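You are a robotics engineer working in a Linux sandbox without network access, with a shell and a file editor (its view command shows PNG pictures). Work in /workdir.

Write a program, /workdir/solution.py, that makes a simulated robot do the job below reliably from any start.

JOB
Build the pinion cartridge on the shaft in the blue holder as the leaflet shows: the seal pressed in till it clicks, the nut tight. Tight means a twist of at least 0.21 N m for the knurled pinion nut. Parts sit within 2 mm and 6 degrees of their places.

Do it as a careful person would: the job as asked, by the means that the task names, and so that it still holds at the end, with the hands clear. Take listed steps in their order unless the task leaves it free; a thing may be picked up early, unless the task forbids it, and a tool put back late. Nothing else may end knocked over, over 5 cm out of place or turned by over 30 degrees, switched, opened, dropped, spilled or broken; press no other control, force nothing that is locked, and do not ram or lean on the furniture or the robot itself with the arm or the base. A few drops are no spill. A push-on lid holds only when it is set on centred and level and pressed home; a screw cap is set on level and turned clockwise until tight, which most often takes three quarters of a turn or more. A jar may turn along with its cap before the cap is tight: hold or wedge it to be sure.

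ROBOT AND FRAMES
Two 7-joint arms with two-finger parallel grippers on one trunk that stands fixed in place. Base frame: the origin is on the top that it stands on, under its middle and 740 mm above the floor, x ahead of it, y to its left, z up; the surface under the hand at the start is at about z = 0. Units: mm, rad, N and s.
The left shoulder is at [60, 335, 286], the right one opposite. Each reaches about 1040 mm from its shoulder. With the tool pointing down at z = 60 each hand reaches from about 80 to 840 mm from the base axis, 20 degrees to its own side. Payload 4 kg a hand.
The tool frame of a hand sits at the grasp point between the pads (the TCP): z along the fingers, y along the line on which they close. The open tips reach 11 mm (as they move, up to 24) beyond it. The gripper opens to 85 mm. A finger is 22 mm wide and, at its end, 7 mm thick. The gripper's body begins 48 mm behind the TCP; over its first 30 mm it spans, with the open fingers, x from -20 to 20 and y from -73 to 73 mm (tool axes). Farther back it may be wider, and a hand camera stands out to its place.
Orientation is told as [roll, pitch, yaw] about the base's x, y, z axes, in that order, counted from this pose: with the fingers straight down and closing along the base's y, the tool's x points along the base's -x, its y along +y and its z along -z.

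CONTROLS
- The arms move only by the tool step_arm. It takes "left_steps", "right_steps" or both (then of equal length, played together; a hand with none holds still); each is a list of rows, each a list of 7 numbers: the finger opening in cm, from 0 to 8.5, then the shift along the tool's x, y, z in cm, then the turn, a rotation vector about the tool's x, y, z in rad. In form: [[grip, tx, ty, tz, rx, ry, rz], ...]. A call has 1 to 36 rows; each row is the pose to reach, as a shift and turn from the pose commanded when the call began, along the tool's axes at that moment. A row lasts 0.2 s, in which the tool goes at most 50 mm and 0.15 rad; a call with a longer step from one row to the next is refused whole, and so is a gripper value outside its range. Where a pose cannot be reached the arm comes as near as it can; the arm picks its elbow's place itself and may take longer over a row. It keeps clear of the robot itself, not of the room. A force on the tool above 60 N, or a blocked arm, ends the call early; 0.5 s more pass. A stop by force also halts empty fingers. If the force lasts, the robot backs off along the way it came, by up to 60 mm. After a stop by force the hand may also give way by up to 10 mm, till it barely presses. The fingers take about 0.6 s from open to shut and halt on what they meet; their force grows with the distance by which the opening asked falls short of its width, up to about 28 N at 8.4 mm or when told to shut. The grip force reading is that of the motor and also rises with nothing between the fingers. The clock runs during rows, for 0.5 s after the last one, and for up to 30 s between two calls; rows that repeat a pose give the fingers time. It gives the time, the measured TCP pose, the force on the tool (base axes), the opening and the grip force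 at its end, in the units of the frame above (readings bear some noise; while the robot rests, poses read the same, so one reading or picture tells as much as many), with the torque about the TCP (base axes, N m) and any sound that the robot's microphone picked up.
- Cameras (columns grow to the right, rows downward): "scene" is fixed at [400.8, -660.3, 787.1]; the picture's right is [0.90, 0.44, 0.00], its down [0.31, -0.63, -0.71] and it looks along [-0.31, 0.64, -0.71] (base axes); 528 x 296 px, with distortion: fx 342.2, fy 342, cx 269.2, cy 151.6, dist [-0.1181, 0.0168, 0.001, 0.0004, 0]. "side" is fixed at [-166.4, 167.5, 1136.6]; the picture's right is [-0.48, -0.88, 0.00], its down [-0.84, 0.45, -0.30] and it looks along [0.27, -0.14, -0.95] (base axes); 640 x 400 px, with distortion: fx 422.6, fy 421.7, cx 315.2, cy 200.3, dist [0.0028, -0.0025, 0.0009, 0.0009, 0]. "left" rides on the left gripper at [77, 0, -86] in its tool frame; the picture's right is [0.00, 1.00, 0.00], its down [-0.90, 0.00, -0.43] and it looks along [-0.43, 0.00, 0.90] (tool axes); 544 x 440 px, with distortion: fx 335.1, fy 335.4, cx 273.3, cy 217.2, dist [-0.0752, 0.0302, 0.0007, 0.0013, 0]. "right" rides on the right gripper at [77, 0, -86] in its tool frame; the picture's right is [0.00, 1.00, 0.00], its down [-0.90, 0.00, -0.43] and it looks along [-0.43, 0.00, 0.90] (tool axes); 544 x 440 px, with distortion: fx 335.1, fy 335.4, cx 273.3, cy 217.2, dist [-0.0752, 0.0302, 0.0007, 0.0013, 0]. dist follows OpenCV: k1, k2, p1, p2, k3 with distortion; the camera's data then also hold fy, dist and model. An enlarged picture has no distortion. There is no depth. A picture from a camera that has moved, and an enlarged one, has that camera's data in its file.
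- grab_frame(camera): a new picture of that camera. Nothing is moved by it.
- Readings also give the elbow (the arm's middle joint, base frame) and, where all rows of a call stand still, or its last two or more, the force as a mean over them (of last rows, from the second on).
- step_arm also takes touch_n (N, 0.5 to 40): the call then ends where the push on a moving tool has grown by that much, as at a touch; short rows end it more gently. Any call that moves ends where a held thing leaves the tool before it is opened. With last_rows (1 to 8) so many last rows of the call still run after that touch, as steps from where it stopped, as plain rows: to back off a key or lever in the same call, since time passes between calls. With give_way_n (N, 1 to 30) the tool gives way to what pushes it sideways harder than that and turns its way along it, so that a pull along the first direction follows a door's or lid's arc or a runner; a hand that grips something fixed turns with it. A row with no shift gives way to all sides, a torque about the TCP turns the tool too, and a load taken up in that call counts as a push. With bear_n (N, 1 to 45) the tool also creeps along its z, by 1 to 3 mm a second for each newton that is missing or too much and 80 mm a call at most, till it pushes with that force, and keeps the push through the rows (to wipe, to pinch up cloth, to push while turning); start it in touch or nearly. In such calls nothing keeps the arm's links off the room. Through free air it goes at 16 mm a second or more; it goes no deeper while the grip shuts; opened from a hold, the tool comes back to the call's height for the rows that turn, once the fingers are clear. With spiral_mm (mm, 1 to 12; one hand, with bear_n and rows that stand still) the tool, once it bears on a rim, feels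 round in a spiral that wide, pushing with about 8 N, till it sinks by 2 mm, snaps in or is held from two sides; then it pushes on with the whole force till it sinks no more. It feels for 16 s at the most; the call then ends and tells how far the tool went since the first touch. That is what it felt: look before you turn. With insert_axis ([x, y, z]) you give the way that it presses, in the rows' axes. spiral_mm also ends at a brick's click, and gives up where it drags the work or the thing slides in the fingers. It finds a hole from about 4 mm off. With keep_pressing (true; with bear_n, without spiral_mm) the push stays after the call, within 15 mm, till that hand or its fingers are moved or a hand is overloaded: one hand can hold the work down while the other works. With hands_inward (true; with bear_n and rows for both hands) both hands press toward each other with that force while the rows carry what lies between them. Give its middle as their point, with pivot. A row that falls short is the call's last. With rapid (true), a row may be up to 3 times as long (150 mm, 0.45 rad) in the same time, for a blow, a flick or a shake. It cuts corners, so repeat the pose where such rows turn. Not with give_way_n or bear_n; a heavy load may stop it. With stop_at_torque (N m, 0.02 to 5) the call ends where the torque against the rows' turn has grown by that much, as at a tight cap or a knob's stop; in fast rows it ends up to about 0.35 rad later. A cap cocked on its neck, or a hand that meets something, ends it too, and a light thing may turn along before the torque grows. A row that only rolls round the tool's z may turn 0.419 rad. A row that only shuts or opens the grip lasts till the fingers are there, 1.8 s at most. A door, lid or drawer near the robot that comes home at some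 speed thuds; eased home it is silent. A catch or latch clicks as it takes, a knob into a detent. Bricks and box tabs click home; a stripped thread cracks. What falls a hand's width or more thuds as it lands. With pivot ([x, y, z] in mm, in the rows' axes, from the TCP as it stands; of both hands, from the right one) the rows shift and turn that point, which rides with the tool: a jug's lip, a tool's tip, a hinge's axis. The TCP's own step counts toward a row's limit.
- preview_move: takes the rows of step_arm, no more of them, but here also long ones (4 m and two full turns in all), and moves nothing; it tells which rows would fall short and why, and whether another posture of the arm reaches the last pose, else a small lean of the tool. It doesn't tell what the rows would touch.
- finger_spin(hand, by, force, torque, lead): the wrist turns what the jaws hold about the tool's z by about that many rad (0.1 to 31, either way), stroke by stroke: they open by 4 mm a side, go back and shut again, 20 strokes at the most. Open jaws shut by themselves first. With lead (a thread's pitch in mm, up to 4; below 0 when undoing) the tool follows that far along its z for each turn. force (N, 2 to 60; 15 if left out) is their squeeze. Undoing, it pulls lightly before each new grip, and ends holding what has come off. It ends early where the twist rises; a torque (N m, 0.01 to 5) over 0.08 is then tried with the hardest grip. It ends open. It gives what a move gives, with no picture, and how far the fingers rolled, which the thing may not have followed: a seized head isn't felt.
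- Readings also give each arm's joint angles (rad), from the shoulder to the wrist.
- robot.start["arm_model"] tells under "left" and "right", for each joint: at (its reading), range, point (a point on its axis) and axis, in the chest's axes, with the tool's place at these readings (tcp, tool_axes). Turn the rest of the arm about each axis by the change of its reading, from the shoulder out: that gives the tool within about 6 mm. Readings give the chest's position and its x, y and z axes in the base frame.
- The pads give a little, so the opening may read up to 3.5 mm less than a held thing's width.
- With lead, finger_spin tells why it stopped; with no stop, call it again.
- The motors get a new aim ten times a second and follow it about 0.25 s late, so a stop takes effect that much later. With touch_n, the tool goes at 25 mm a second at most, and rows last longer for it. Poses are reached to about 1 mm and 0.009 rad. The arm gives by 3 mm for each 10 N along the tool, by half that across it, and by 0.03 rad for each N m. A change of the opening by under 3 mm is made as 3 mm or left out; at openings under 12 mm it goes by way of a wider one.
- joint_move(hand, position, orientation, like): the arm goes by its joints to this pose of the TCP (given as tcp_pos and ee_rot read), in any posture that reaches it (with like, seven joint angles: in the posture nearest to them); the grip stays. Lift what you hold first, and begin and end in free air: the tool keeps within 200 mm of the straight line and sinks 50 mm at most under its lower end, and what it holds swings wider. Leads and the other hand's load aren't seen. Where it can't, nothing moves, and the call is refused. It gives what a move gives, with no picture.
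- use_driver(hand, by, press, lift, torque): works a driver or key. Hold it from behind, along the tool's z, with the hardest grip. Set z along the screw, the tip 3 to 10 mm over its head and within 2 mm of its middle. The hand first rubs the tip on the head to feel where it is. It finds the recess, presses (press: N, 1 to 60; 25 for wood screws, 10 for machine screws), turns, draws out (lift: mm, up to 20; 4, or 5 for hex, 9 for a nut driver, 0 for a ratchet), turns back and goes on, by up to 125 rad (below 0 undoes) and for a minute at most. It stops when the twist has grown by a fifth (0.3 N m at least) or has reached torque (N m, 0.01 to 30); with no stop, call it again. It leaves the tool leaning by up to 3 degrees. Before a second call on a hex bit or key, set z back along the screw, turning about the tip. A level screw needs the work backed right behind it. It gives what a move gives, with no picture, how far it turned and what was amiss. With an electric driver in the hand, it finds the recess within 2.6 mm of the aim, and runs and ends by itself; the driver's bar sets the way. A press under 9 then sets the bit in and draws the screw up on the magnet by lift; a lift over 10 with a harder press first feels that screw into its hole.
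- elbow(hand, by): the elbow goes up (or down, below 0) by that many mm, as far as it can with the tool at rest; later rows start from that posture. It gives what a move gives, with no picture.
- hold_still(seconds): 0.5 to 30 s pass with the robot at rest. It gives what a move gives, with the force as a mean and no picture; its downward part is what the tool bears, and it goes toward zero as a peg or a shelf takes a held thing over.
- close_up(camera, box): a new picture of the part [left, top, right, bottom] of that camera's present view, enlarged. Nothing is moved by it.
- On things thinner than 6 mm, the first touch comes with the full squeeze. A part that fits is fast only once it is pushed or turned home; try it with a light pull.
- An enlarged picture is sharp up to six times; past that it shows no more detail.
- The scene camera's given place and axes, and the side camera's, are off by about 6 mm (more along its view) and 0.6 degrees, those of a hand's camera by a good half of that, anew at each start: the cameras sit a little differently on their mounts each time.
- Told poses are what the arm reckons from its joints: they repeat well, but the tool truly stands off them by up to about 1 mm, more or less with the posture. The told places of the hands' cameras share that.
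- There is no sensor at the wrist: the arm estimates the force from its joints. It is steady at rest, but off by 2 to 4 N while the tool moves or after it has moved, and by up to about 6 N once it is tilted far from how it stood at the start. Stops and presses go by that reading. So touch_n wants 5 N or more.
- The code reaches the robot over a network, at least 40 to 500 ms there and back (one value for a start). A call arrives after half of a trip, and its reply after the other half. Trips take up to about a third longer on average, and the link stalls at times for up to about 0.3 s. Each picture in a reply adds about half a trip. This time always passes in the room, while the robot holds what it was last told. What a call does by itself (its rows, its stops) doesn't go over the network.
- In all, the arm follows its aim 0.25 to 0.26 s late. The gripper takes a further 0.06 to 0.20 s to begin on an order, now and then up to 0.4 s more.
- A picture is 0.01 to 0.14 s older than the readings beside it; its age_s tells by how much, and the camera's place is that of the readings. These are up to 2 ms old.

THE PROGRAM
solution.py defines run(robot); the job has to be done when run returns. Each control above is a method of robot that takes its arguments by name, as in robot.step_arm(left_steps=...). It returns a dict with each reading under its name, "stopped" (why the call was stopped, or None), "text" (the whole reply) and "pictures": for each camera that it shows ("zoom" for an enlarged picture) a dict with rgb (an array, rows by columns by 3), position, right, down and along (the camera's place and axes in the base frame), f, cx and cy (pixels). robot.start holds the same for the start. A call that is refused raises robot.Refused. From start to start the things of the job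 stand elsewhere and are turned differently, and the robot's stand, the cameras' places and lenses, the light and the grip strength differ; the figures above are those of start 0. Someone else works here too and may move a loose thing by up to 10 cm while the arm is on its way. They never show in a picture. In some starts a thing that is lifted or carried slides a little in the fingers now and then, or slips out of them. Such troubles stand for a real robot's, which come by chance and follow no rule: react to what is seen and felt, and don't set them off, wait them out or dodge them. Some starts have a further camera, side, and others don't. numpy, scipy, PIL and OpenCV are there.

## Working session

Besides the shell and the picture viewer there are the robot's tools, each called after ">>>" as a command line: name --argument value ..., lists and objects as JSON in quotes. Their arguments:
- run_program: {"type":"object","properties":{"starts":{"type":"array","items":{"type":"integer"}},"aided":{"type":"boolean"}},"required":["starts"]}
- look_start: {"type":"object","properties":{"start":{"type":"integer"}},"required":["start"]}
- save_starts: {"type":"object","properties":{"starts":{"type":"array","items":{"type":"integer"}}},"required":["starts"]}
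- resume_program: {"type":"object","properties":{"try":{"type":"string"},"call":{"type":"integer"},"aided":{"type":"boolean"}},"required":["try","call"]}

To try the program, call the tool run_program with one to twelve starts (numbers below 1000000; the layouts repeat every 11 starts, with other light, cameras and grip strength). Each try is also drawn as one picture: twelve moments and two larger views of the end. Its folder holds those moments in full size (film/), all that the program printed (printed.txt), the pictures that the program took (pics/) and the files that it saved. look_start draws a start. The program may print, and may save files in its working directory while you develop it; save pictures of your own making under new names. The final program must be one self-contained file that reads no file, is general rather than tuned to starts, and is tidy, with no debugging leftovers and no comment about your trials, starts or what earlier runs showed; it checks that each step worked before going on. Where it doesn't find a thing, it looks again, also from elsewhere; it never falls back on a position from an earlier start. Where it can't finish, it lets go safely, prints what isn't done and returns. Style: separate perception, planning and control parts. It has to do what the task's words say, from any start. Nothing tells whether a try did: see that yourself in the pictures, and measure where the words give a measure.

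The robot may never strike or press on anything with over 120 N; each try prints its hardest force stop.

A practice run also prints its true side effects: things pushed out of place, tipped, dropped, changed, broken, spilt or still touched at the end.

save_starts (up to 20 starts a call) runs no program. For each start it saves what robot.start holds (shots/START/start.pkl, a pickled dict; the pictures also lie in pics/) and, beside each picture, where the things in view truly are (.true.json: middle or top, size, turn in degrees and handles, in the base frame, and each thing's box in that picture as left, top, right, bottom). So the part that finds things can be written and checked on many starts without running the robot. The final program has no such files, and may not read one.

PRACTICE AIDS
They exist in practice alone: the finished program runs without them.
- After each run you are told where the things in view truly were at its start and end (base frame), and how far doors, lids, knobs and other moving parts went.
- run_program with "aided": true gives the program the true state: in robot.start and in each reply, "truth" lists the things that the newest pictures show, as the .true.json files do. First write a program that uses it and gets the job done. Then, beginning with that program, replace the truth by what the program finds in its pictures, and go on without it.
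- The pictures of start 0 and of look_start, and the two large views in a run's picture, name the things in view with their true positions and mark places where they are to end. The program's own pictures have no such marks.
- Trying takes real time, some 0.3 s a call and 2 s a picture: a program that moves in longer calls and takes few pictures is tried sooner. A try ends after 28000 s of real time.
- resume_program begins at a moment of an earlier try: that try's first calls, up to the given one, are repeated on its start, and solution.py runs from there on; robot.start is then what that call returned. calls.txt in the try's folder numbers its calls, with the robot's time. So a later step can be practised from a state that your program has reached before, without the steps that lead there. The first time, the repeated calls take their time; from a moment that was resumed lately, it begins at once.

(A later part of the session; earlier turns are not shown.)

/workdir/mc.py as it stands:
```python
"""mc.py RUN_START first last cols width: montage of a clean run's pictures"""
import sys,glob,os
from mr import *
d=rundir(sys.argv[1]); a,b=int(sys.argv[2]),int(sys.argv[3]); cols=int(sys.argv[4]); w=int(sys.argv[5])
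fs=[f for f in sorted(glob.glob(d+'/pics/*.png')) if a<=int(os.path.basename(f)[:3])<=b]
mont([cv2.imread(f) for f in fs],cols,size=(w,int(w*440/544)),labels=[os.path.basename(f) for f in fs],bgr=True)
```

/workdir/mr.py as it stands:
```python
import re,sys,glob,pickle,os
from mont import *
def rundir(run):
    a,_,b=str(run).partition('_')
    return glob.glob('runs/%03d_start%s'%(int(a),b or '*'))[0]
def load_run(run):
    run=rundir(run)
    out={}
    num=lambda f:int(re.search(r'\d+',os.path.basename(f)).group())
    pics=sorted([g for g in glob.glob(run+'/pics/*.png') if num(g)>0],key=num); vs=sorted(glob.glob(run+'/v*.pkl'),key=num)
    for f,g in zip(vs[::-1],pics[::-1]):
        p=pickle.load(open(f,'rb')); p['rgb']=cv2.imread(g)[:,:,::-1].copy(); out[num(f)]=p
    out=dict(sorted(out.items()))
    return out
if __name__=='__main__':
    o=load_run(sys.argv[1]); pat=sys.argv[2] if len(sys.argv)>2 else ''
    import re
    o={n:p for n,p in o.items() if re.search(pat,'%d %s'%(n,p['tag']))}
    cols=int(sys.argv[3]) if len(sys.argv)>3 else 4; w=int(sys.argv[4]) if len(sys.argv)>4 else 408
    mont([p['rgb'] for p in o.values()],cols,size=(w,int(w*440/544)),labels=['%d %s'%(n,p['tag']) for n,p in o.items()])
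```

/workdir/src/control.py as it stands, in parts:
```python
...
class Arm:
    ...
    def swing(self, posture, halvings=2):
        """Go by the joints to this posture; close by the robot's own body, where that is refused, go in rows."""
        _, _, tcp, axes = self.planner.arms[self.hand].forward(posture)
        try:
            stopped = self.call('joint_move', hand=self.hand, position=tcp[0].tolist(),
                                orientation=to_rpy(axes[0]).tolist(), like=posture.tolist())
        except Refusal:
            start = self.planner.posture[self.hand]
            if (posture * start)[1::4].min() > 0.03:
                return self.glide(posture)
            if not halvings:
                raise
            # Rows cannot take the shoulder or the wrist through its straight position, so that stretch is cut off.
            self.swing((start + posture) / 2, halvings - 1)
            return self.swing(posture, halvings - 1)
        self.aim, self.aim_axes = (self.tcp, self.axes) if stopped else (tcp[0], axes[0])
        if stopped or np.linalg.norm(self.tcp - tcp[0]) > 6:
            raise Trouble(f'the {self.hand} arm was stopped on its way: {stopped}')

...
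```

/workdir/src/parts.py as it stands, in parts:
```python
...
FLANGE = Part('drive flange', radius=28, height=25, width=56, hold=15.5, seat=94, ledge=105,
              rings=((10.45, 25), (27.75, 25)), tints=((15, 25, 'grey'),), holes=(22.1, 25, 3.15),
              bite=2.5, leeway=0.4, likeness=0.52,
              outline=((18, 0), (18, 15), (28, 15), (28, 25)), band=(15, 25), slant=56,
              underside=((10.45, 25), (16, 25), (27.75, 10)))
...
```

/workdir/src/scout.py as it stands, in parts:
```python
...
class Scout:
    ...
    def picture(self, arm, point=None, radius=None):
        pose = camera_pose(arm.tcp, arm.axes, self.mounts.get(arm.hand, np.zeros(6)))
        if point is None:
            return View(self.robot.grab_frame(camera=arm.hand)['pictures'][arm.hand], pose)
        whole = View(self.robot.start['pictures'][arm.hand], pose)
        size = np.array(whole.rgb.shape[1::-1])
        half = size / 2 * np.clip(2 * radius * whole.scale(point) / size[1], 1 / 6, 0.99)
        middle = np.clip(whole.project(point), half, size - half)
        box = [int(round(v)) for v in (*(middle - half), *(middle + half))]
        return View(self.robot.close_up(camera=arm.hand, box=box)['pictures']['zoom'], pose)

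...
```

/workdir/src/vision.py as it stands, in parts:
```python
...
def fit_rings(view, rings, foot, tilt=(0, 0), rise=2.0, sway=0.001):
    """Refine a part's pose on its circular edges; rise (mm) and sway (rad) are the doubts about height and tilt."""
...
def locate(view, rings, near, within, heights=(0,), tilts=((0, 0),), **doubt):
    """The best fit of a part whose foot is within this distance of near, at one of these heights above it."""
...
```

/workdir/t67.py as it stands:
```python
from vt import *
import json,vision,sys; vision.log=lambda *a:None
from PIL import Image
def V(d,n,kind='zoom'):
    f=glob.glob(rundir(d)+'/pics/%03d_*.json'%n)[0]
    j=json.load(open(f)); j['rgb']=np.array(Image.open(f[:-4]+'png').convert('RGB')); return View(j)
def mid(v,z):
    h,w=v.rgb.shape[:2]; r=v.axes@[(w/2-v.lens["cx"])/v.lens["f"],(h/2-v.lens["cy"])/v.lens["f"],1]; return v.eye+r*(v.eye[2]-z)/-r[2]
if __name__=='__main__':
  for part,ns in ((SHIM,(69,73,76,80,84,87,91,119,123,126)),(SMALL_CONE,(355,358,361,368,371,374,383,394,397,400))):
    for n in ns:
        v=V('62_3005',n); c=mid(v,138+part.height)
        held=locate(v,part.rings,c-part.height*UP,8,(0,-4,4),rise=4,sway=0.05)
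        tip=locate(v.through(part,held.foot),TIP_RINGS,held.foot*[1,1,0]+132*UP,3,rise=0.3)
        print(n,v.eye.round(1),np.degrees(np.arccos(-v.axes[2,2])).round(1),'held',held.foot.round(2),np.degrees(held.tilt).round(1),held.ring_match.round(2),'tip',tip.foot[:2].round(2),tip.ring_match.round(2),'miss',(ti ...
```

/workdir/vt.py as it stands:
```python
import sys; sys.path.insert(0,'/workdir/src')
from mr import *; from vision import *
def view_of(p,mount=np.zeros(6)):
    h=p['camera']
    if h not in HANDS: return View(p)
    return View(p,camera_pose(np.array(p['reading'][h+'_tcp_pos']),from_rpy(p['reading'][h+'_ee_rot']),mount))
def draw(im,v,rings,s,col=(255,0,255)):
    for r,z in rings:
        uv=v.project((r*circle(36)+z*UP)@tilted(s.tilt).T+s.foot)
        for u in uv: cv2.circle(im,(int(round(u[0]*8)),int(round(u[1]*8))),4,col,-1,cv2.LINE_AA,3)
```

View /workdir/m.png

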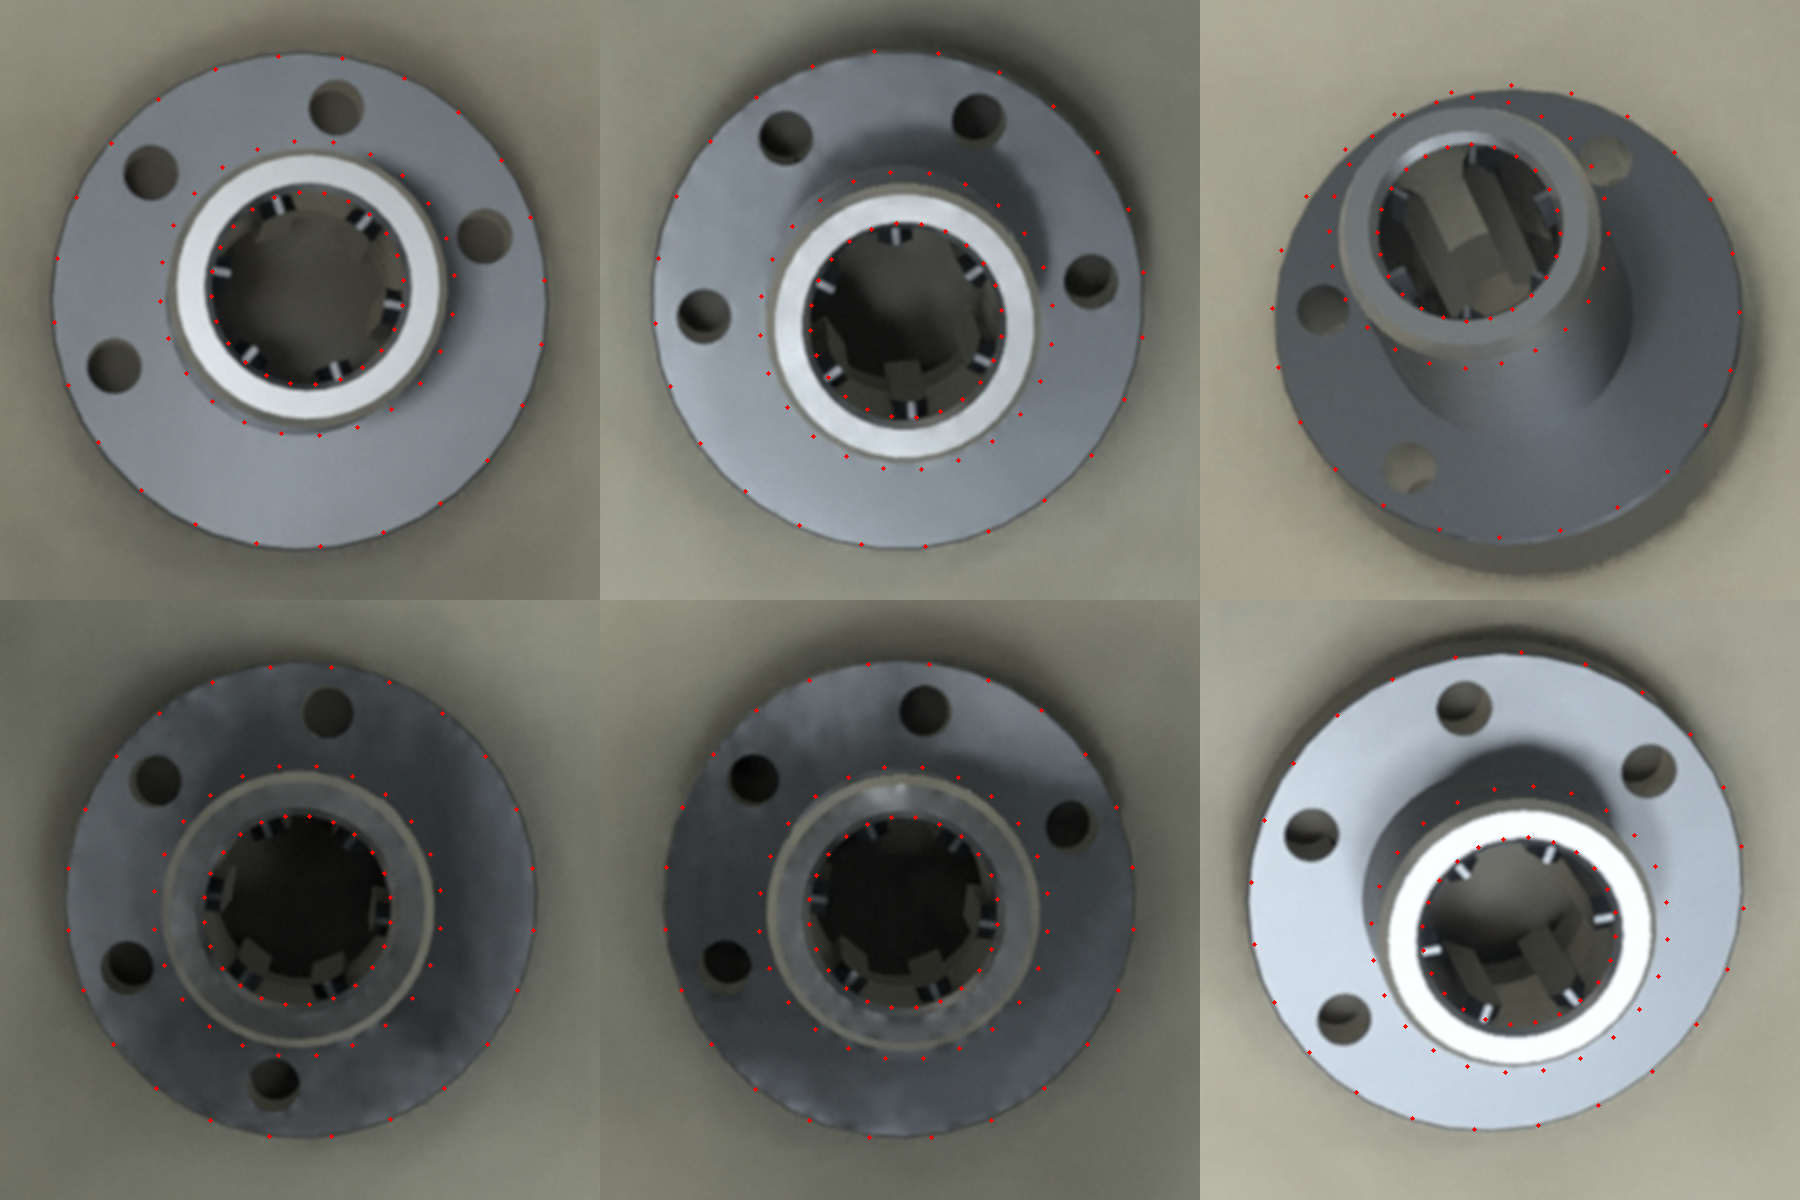

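```bash
cd /workdir && cat > t71.py <<'EOF'
from t67 import *
vs=[V('66_4003',n) for n in (403,408,418,424,429,434,439,446,450,456,461,471,496,507,519,524)]
c=np.array([65.,205,0])
rings=[[10.6,25],[14.0,25],[27.75,10]]
feet=[locate(v,rings,c,6,(0,),rise=6).foot for v in vs]
def sc(rings):
    fs=[fit_rings(v,rings,f,rise=6) for v,f in zip(vs,feet)]
    return np.mean([f.ring_match for f in fs],0),np.mean([f.foot[2] for f in fs]),np.min([f.ring_match for f in fs],0)
for it in range(2):
  for i,j,vals in ((1,0,np.arange(13.4,15.4,0.25)),(0,0,np.arange(10.2,11.4,0.2)),(2,1,(6,7,8,9,10,11,12)),(2,0,(27.6,27.75,27.9,28.05)),(1,1,(23,24,25))):
    res=[]
    for x in vals:
        r=[list(q) for q in rings]; r[i][j]=float(x); m,z,lo=sc(r); res.append((m.mean(),float(x),m.round(2),round(z,1),lo.round(2)))
    b=max(res,key=lambda t:t[0]); rings[i][j]=b[1]; print(i,j,[(round(t[1],2),round(t[0],2)) for t in res]); print('   ',rings,b[2:])
  feet=[locate(v,rings,c,6,(0,),rise=6).foot for v in vs]
EOF
python3 t71.py; cat src/exp12.py src/exp13.py src/exp14.py | head -130
```

```text
1 0 [(13.4, np.float64(0.46)), (13.65, np.float64(0.54)), (13.9, np.float64(0.56)), (14.15, np.float64(0.62)), (14.4, np.float64(0.63)), (14.65, np.float64(0.59)), (14.9, np.float64(0.61)), (15.15, np.float64(0.66))]
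    [[10.6, 25], [15.15, 25], [27.75, 10]] (array([0.49, 0.69, 0.78]), np.float64(-4.7), array([0.1 , 0.43, 0.5 ]))
0 0 [(10.2, np.float64(0.65)), (10.4, np.float64(0.68)), (10.6, np.float64(0.66)), (10.8, np.float64(0.65)), (11.0, np.float64(0.7)), (11.2, np.float64(0.75)), (11.4, np.float64(0.69))]
    [[11.199999999999996, 25], [15.15, 25], [27.75, 10]] (array([0.77, 0.7 , 0.78]), np.float64(-4.7), array([0.31, 0.42, 0.58]))
2 1 [(6.0, np.float64(0.68)), (7.0, np.float64(0.73)), (8.0, np.float64(0.75)), (9.0, np.float64(0.76)), (10.0, np.float64(0.75)), (11.0, np.float64(0.7)), (12.0, np.float64(0.67))]
    [[11.199999999999996, 25], [15.15, 25], [27.75, 9.0]] (array([0.77, 0.69, 0.82]), np.float64(-4.3), array([0.14, 0.32, 0.58]))
2 0 [(27.6, np.float64(0.76)), (27.75, np.float64(0.76)), (27.9, np.float64(0.77)), (28.05, np.float64(0.74))]
    [[11.199999999999996, 25], [15.15, 25], [27.9, 9.0]] (array([0.77, 0.68, 0.84]), np.float64(-5.3), array([0.16, 0.29, 0.64]))
1 1 [(23.0, np.float64(0.75)), (24.0, np.float64(0.77)), (25.0, np.float64(0.77))]
    [[11.199999999999996, 25], [15.15, 24.0], [27.9, 9.0]] (array([0.84, 0.71, 0.78]), np.float64(-4.9), array([0.52, 0.44, 0.5 ]))
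1 0 [(13.4, np.float64(0.56)), (13.65, np.float64(0.58)), (13.9, np.float64(0.67)), (14.15, np.float64(0.78)), (14.4, np.float64(0.76)), (14.65, np.float64(0.66)), (14.9, np.float64(0.69)), (15.15, np.float64(0.78))]
    [[11.199999999999996, 25], [15.15, 24.0], [27.9, 9.0]] (array([0.85, 0.7 , 0.79]), np.float64(-5.1), array([0.53, 0.45, 0.43]))
0 0 [(10.2, np.float64(0.66)), (10.4, np.float64(0.69)), (10.6, np.float64(0.65)), (10.8, np.float64(0.65)), (11.0, np.float64(0.72)), (11.2, np.float64(0.78)), (11.4, np.float64(0.74))]
    [[11.199999999999996, 25], [15.15, 24.0], [27.9, 9.0]] (array([0.85, 0.7 , 0.79]), np.float64(-5.1), array([0.53, 0.45, 0.43]))
2 1 [(6.0, np.float64(0.75)), (7.0, np.float64(0.78)), (8.0, np.float64(0.8)), (9.0, np.float64(0.78)), (10.0, np.float64(0.75)), (11.0, np.float64(0.72)), (12.0, np.float64(0.68))]
    [[11.199999999999996, 25], [15.15, 24.0], [27.9, 8.0]] (array([0.86, 0.71, 0.82]), np.float64(-4.8), array([0.55, 0.44, 0.62]))
2 0 [(27.6, np.float64(0.78)), (27.75, np.float64(0.79)), (27.9, np.float64(0.8)), (28.05, np.float64(0.8))]
    [[11.199999999999996, 25], [15.15, 24.0], [28.05, 8.0]] (array([0.85, 0.7 , 0.85]), np.float64(-5.5), array([0.52, 0.42, 0.65]))
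1 1 [(23.0, np.float64(0.79)), (24.0, np.float64(0.8)), (25.0, np.float64(0.77))]
    [[11.199999999999996, 25], [15.15, 24.0], [28.05, 8.0]] (array([0.85, 0.7 , 0.85]), np.float64(-5.5), array([0.52, 0.42, 0.65]))
def truth_of(job, part):
    r = job.scout.robot
    r.grab_frame(camera=min(job.arms.values(), key=lambda a: np.linalg.norm(a.tcp - job.bench.first_places[part])).hand)
    return [r.truth[NAMES[part]][k] for k in ('centre', 'tilt', 'foot_top_z')]


def run(robot):
    robot = spy(robot)
    job = Job(robot)
    resume(job, robot, list(job.steps()))
    b = job.bench
    for part in (SLINGER, WASHER):
        arm, _ = job.fetch(part)
        for spot in b.free_spots(part, b.first_places[part] * [1, 1, 0]):
            st = job.tactics.on_bench(arm.hand, part, spot + 8 * UP, [arm.lean])
            if st and job.tactics.on_bench(arm.hand, part.lying_flat(), spot, [0]):
                break
        log('spot', spot)
        job.set_down(arm, spot + 8 * UP)
        b.forget(part)
        arm.rise(CLEAR_HEIGHT)
        log('TRUTH', truth_of(job, part))
        for attempt in range(3):
            job.planner.whim = 0.6 * attempt
            try:
                arm, _ = job.fetch(part)
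                log('OK', truth_of(job, part))
                job.empty_hands()
                break
            except Trouble as t:
                log('TROUBLE', t)
                job.empty_hands()
        log('TRUTH', truth_of(job, part))
def truth_of(job, part):
    r = job.scout.robot
    r.grab_frame(camera=min(job.arms.values(), key=lambda a: np.linalg.norm(a.tcp - job.bench.first_places[part])).hand)
    return [r.truth[NAMES[part]][k] for k in ('centre', 'tilt', 'foot_top_z')]


def run(robot):
    robot = spy(robot)
    job = Job(robot)
    resume(job, robot, list(job.steps()))
    b = job.bench
    b.note(SLINGER, np.array([145.4, -219.1, 0]))
    b.note(WASHER, np.array([195.5, -119.6, 0]))
    for part in (WASHER, SLINGER):
        for attempt in range(2):
            job.planner.whim = 0.6 * attempt
            try:
                arm, _ = job.fetch(part)
                log('OK', truth_of(job, part))
                job.empty_hands()
                break
            except Trouble as t:
                log('TROUBLE', t)
                job.empty_hands()
        log('TRUTH', truth_of(job, part))
CONFIGS = [  # lean, width, hold, bite, squeeze, play
    (30, 50, -1.5, .6, 18, 8), (30, 50, -1.5, .6, 4, 8), (30, 50, -1, 1.2, 18, 8), (30, 50, -1, 1.2, 4, 8), (30, 50, -2, 0, 18, 8),
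    (30, 50, -.5, 1.8, 18, 8), (30, 50, -.5, 1.8, 4, 8), (20, 50, -1.5, .6, 18, 8), (20, 50, -1, 1.2, 18, 8), (38, 50, -1.5, .8, 18, 8), (38, 50, -1.5, .8, 4, 8),
    (10, 50, -1.5, .6, 18, 8), (-15, 50, -1.5, .6, 18, 8), (2, 50, -1.5, .6, 18, 8)]
FLAT = [(0, 42, -1.5, .5, 3, 8), (0, 42, -4, .5, 3, 8), (0, 42, -7, .5, 3, 8), (0, 42, -4, .5, 1.5, 8), (0, 42, -7, .5, 18, 8), (0, 42, 0, .5, 2, 8),
        (10, 42, -3, .2, 3, 8), (20, 42, -3, .2, 3, 8), (5, 42, -3, .2, 3, 8)]


def trials(job, robot, base, configs):
    bench, T = job.bench, robot.truth
    arm = job.arms['left']
    for lean, width, hold, bite, squeeze, play in configs:
        part = replace(base, width=width, hold=hold, bite=bite, squeeze=squeeze, play=play)
        out = []
        try:
            job.planner.whim = 0.3
            arm, st = job.scout.take(job.tactics.on_bench(arm.hand, part, bench.places[part], [np.radians(lean)]), part.opening)
            job.sight_loose(arm, part, 14)
            t = T[NAMES[part]]
            if t['tilt'] > 5:
                break
            aim = bench.places[part] + hold_offset(st.turns[0], st.lean, part)
            arm.move(aim + 8 * UP)
            f0 = arm.force[2]
            arm.follow(arm.line(aim, speed=15))
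            out += ['dz', arm.tcp[2] - aim[2], 'F', arm.force[2] - f0]
            arm.aim = aim
            arm.opening = width - squeeze
            arm.call('step_arm', **{arm.hand + '_steps': [[arm.opening / 10, 0, 0, 0, 0, 0, 0]] * 2})
            out += ['w', arm.width, 'dz', arm.tcp[2] - aim[2], 'F', arm.force[2] - f0, 'gf', arm.reading[arm.hand + '_grip_force']]
            arm.follow(arm.line(aim + 14 * UP, speed=30))
            out += ['lift', arm.width]
            a = arm.aim.copy()
            arm.follow([(a + d * UP, arm.aim_axes) for d in (20, 0, 20, 0, 0)])
            arm.call('hold_still', seconds=4)
            robot.grab_frame(camera=arm.hand)
            out += ['shaken', arm.width, T[NAMES[part]]['foot_top_z'], T[NAMES[part]]['tilt']]
            arm.feel(aim + 0.5 * UP)
            arm.grip(part.opening)
            arm.rise(aim[2] + 40)
        except Trouble as e:
            out += [str(e)]
        log('TRIAL', (lean, width, hold, squeeze), *out)


def run(robot):
    robot = spy(robot)
    job = Job(robot)
    resume(job, robot, list(job.steps()))
    trials(job, robot, LARGE_CONE, CONFIGS)
    b, part = job.bench, SLINGER
    arm, _ = job.fetch(part)
    for spot in b.free_spots(part, b.first_places[part] * [1, 1, 0]):
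        if job.tactics.on_bench(arm.hand, part, spot + 8 * UP, [arm.lean]) and job.tactics.on_bench('left', part.lying_flat(), spot, [0]):
            break
    job.set_down(arm, spot + 8 * UP)
    b.note(part, spot)
    trials(job, robot, SLINGER, FLAT)
```

```bash
cd /workdir && python3 mc.py 66_4007 60 175 8 230; sed -n 55,150p runs/066_start4007/calls.txt | sed 's/ s / /; s/step_arm/S/; s/joint_move/J/; s/hold_still/h/; s/close_up/c/; s/grab_frame/G/' | tr '\n' ';'; echo; grep -B6 "TROUBLE fit the large bearing cone the large" runs/0[456]*/log.txt | grep -E "step_arm|joint_move|TROUBLE" | cut -c6-200 | tail -50
```

```text
55 105.8 J;56 107.3 J;57 109.6 S;58 111.1 h;59 111.5 c;60 114.2 S;61 115.8 h;62 116.3 c;63 123.3 S;64 131.5 S;65 134.2 S;66 135.9 S;67 137.5 S;68 138.9 h;69 139.4 c;70 141.1 S;71 144.9 S;72 147.8 J;73 149.3 J;74 150.8 h;75 151.2 c;76 152.9 S;77 155.3 S;78 156.7 h;79 157.1 c;80 159.4 S;81 162.1 S;82 164.7 S;83 166.6 J;84 168.2 S;85 169.6 S;86 172.0 S;87 174.2 J;88 175.9 h;89 176.3 G;90 184.8 c;91 190.6 S;92 193.0 J;93 194.5 h;94 195.1 c;95 200.5 S;96 204.0 J;97 205.5 h;98 206.0 c;99 207.7 S;100 210.1 S;101 211.5 h;102 212.0 c;103 214.1 S;104 216.7 S;105 218.8 S;106 220.4 S;107 222.5 S;108 225.0 S;109 226.9 J;110 228.5 h;111 228.9 G;112 239.1 c;113 243.6 S;114 246.8 J;115 248.3 h;116 248.8 c;117 254.0 S;118 258.2 J;119 259.7 h;120 260.1 c;121 261.9 S;122 264.9 S;123 266.4 h;124 266.9 c;125 269.2 S;126 271.8 S;127 274.4 S;128 277.4 J;129 279.3 S;130 280.7 S;131 283.2 S;132 285.7 J;133 287.2 h;134 287.6 G;135 297.9 c;136 302.1 S;137 304.4 J;138 305.9 h;139 306.3 c;140 311.1 S;141 312.5 J;142 313.9 h;143 314.5 c;144 316.3 S;145 318.7 S;146 320.2 h;147 320.7 c;148 322.9 S;149 325.5 S;150 328.0 S;
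046_start150/log.txt-   81 step_arm right  t 155.0 [266.5, -69.1, 24.3] [0.007, 0.52, 2.101] F [-2.1, 0.3, 5.9] w 48.9 30.6 
046_start150/log.txt-   82 step_arm right  t 157.5 [266.6, -69.4, 38.3] [-0.004, 0.523, 2.089] F [-0.2, 0.3, -0.9] w 31.7 0.1 stopped in row 8 (right hand): the held thing left the tool; the comm
046_start150/log.txt:TROUBLE fit the large bearing cone the large bearing cone slipped out of the fingers
046_start150/log.txt-   119 step_arm right {'touch_n': 6.0} t 232.7 [165.1, -15.4, 100.1] [-0.003, 0.527, 2.351] F [0.1, 0.0, -2.4] w 42.1 31.2 
046_start150/log.txt-   120 step_arm right {'touch_n': 6.0} t 238.6 [164.6, -14.4, 99.2] [-0.003, 0.527, 2.351] F [-2.0, 1.5, 1.4] w 39.3 22.7 stopped in row 24 (right hand): the force on the too
046_start150/log.txt-   121 step_arm right {'touch_n': 6.0} t 240.0 [164.9, -14.6, 98.8] [-0.002, 0.525, 2.351] F [-0.7, 0.6, -3.0] w 39.3 21.8 stopped in row 3 (right hand): the force on the too
046_start150/log.txt-   122 step_arm right  t 241.9 [166.0, -16.1, 114.5] [-0.003, 0.527, 2.351] F [-1.2, -0.1, 0.0] w 32.0 0.1 stopped in row 6 (right hand): the held thing left the tool; the co
046_start150/log.txt:TROUBLE fit the large bearing cone the large bearing cone slipped out of the fingers
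046_start153/log.txt-   87 step_arm right  t 156.4 [194.1, -170.5, 25.2] [-0.002, 0.524, 0.696] F [0.2, 4.2, 11.6] w 48.1 44.0 
046_start153/log.txt-   88 step_arm right  t 159.4 [193.2, -171.3, 36.1] [-0.002, 0.525, 0.694] F [-0.8, 2.3, 3.3] w 36.5 23.5 
046_start153/log.txt-   89 step_arm right  t 160.7 [193.7, -171.8, 46.5] [-0.001, 0.523, 0.694] F [-0.9, 1.5, 1.7] w 30.4 0.1 stopped in row 3 (right hand): the held thing left the tool; the comm
046_start153/log.txt:TROUBLE fit the large bearing cone the large bearing cone slipped out of the fingers
048_start1010/log.txt-   121 step_arm left  t 182.5 [171.5, -151.9, 24.3] [-0.007, 0.599, 0.869] F [-0.7, 3.4, 10.9] w 48.8 35.7 
048_start1010/log.txt-   122 step_arm left  t 185.1 [171.3, -152.0, 36.6] [0.002, 0.59, 0.876] F [-1.0, -0.1, 1.8] w 32.8 0.7 stopped in row 7 (left hand): the held thing left the tool; the comma
048_start1010/log.txt:TROUBLE fit the large bearing cone the large bearing cone slipped out of the fingers 
057_start162/log.txt-   92 step_arm left  t 148.2 [288.2, 16.9, 23.5] [-0.002, 0.597, 0.524] F [0.9, 2.4, 7.4] w 49.7 43.4 
057_start162/log.txt-   93 step_arm left  t 150.5 [287.6, 16.9, 38.5] [-0.002, 0.595, 0.524] F [0.5, 0.5, 0.6] w 49.7 44.4 
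057_start162/log.txt-   94 step_arm left  t 152.9 [282.5, 17.7, 84.5] [-0.002, 0.597, 0.523] F [1.9, 1.0, 1.1] w 49.7 44.0 
057_start162/log.txt-   95 joint_move left  t 154.6 [282.0, 17.1, 135.3] [-0.002, 0.597, 0.523] F [0.4, 0.5, -0.1] w 32.4 0.2 heard: thud | stopped (left hand): the held thing left the tool; the 
057_start162/log.txt:TROUBLE fit the large bearing cone the large bearing cone slipped out of the fingers 
060_start170/log.txt-   118 step_arm left {'touch_n': 6.0} t 186.2 [124.5, 30.8, 99.2] [0.002, 0.595, 0.265] F [0.1, 2.7, 0.4] w 46.3 36.9 
060_start170/log.txt-   119 step_arm left {'touch_n': 6.0} t 194.2 [125.4, 30.3, 95.0] [-0.003, 0.593, 0.263] F [0.4, 0.3, -0.4] w 46.3 37.3 
060_start170/log.txt-   120 step_arm left {'touch_n': 6.0} t 195.5 [125.8, 30.9, 92.8] [0.003, 0.592, 0.269] F [2.5, 2.6, 1.1] w 38.4 11.9 stopped in row 3 (left hand): the force on the tool chan
060_start170/log.txt-   121 step_arm left  t 199.5 [125.3, 30.5, 92.9] [0.002, 0.59, 0.258] F [1.1, -0.5, 1.0] w 32.1 0.0 
060_start170/log.txt:TROUBLE fit the large bearing cone the large bearing cone slipped out of the fingers 
060_start174/log.txt-   89 step_arm left {'touch_n': 6.0} t 132.5 [124.4, -18.1, 98.0] [0.004, 0.592, 0.0] F [-0.7, -0.6, 0.2] w 46.4 43.9 
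060_start174/log.txt-   90 step_arm left {'touch_n': 6.0} t 140.4 [124.5, -17.9, 92.7] [0.002, 0.592, -0.002] F [-0.9, -0.9, -0.1] w 46.4 44.1 
060_start174/log.txt-   91 step_arm left {'touch_n': 6.0} t 142.4 [124.4, -17.8, 83.7] [0.002, 0.593, -0.002] F [-1.0, -0.5, 1.7] w 32.0 0.0 stopped in row 7 (left hand): the force on the tool ch
060_start174/log.txt:TROUBLE fit the large bearing cone the large bearing cone slipped out of the fingers 
060_start2007/log.txt-   120 step_arm left {'touch_n': 6.0} t 201.8 [124.0, 28.9, 100.8] [0.002, 0.592, 0.26] F [0.0, -0.7, 1.6] w 46.4 41.0 
060_start2007/log.txt-   121 step_arm left {'touch_n': 6.0} t 209.7 [124.7, 28.7, 95.8] [0.0, 0.592, 0.26] F [-0.2, -1.1, 0.7] w 46.4 40.3 
060_start2007/log.txt-   122 step_arm left {'touch_n': 6.0} t 211.3 [124.6, 28.5, 90.6] [0.002, 0.592, 0.26] F [-0.7, -2.0, 0.6] w 46.4 41.2 stopped in row 5 (left hand): the force on the tool ch
060_start2007/log.txt-   123 step_arm left  t 212.4 [124.8, 29.1, 91.3] [0.005, 0.593, 0.321] F [-0.8, -1.0, 0.5] w 28.9 0.0 stopped in row 3 (left hand): the held thing left the tool; the comman
060_start2007/log.txt:TROUBLE fit the large bearing cone the large bearing cone slipped out of the fingers 
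065_start181/log.txt-   99 step_arm left  t 156.7 [263.2, 39.9, 23.6] [-0.003, 0.593, 0.871] F [1.3, -1.5, 3.9] w 50.0 39.4 
065_start181/log.txt-   100 step_arm left  t 158.9 [262.6, 40.5, 38.3] [-0.002, 0.593, 0.871] F [0.4, -2.5, -3.6] w 50.0 39.2 
065_start181/log.txt-   101 step_arm left  t 160.3 [263.8, 38.8, 65.8] [-0.003, 0.593, 0.871] F [2.5, 0.3, -2.3] w 32.0 0.1 stopped in row 5 (left hand): the held thing left the tool; the command
065_start181/log.txt:TROUBLE fit the large bearing cone the large bearing cone slipped out of the fingers 
```

View /workdir/m.png

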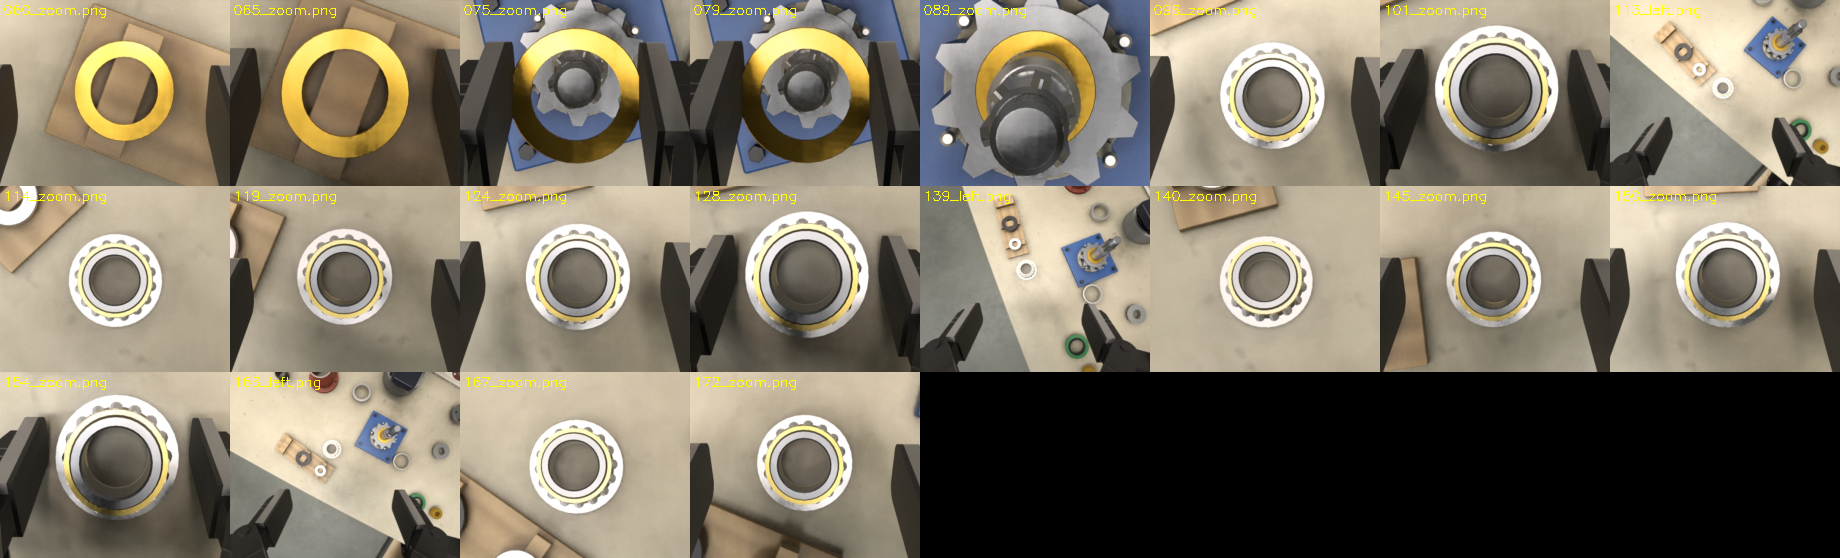

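```bash
cd /workdir && grep -l "recover" src/exp*.py; cat $(grep -l "recover" src/exp*.py | head -1); cat > t72.py <<'EOF'
from t67 import *
for n in (388,392):
    v=V('66_4003',n); f=locate(v,FLANGE.rings,np.array([21.,126,0]),10,(0,),rise=10); print(n,f.foot.round(1),f.ring_match.round(2))
vs=[V('66_4003',n) for n in (403,408,418,424,429,434,439,446,450,456,461,471,496,507,519,524)]
for rings in (((11.0,25),(14.9,24),(27.75,8)),((11.1,25),(15.0,24),(27.8,8)),((11.1,25),(14.0,25),(27.8,8)),((11.1,25),(14.0,25),(15,24),(27.8,8)),((14.0,25),(27.8,8)),((11.1,25),(27.8,8))):
    fs=[locate(v,rings,np.array([65.,205,0]),12,(0,),rise=6) for v in vs]
    print(rings,np.mean([f.ring_match for f in fs],0).round(2),np.min([f.ring_match for f in fs],0).round(2),np.round([f.match for f in fs],2),np.mean([f.foot[2] for f in fs]).round(1))
EOF
python3 t72.py; ls runs/045_start129/ | head -5; grep -E "DONE|^=====|^TRUTH|^PART" runs/045_start129/log.txt | head -30
```

```text
src/exp18.py
def tip(job, robot, lying, foot):
    bench = job.bench
    bench.note(lying, foot)
    stances = job.tactics.carry(lying, foot, job.scout.mounts)
    arm, _ = job.pick(lying, stances)
    log('   held', arm.width, np.degrees(arm.lean))
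    job.tip_up(arm)
    x = arm.axes[:, 1]
    return np.arctan2(-x[0], x[1])



def true_of(job, robot, part):
    arm = job.scout.next_outlook(np.array([job.bench.last_places[part] + 10 * UP]), np.ones(1))
    job.scout.look(arm)
    return robot.truth[NAMES[part]]


def lay(job, robot, part, how):
    bench = job.bench
    first = replace(part, hold=max(np.mean(part.band) - 6, 2.5), leans=(-45,), turn=90 if how != 'far' else 112, bite=2.5)
    if part is LARGE_CONE:
        first = replace(part, leans=(-30,), turn=112)
    yaw = tip(job, robot, first, bench.places[part])
    if how == 'inv':
        t = true_of(job, robot, part)
        way = np.array([np.cos(yaw), np.sin(yaw), 0])
        foot = np.array(t['centre']) * [1, 1, 0] + (np.mean(part.band) - part.height / 2) * way
        tip(job, robot, replace(part.on_its_side(), heading=yaw + np.pi, turn=85), foot)


def run(robot):
    robot = spy(robot)
    job = Job(robot)
    resume(job, robot, list(job.steps()))
    bench = job.bench
    for part, how in CASES:
        try:
            lay(job, robot, part, how)
        except Trouble as e:
            log('TROUBLE laying', part.name, e)
            job.empty_hands()
        bench.dropped.add(part)
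        log('CASE', part.name, how, robot.n)

        def step():
            arm, _ = job.fetch(part)
            job.set_down(arm, bench.last_places[part])
        ok = job.persist('recover', step)
        t = robot.truth[NAMES[part]]
        log('RESULT', part.name, how, ok, robot.n, t['centre'], t['tilt'])
        bench.dropped.discard(part)


ATTEMPTS = 3
CASES = [(NUT, 'inv'), (SLEEVE, 'side'), (FLANGE, 'far'), (SMALL_CUP, 'inv'), (LARGE_CUP, 'side'), (CAGE, 'side'), (CAGE, 'inv')]
388 [ 20.  126.7  -2.2] [0.33 0.92]
392 [ 20.1 126.5  -2.5] [0.49 0.92]
((11.0, 25), (14.9, 24), (27.75, 8)) [0.83 0.69 0.81] [0.53 0.39 0.42] [0.81 0.86 0.88 0.79 0.74 0.72 0.76 0.69 0.67 0.78 0.7  0.7  0.67 0.8
 0.93 0.92] -1.3
((11.1, 25), (15.0, 24), (27.8, 8)) [0.85 0.7  0.85] [0.52 0.45 0.66] [0.81 0.87 0.9  0.8  0.77 0.75 0.79 0.75 0.71 0.79 0.78 0.73 0.7  0.81
 0.94 0.92] -2.7
((11.1, 25), (14.0, 25), (27.8, 8)) [0.87 0.82 0.83] [0.52 0.56 0.62] [0.96 0.98 0.96 0.75 0.92 0.7  0.74 0.89 0.67 0.96 0.76 0.71 0.72 0.73
 0.98 0.98] -2.3
((11.1, 25), (14.0, 25), (15, 24), (27.8, 8)) [0.87 0.81 0.7  0.82] [0.51 0.54 0.44 0.49] [0.85 0.9  0.9  0.75 0.81 0.76 0.75 0.76 0.69 0.83 0.73 0.72 0.7  0.76
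 0.95 0.93] -2.1
((14.0, 25), (27.8, 8)) [0.79 0.83] [0.47 0.46] [0.95 0.97 0.96 0.7  0.89 0.8  0.69 0.87 0.65 0.95 0.47 0.69 0.7  0.73
 0.98 0.97] -2.5
((11.1, 25), (27.8, 8)) [0.86 0.84] [0.5  0.62] [0.96 0.98 0.97 0.86 0.92 0.66 0.78 0.92 0.67 0.96 0.76 0.72 0.73 0.78
 0.98 0.98] -3.0
calls.txt
film
film.png
log.txt
pics
```

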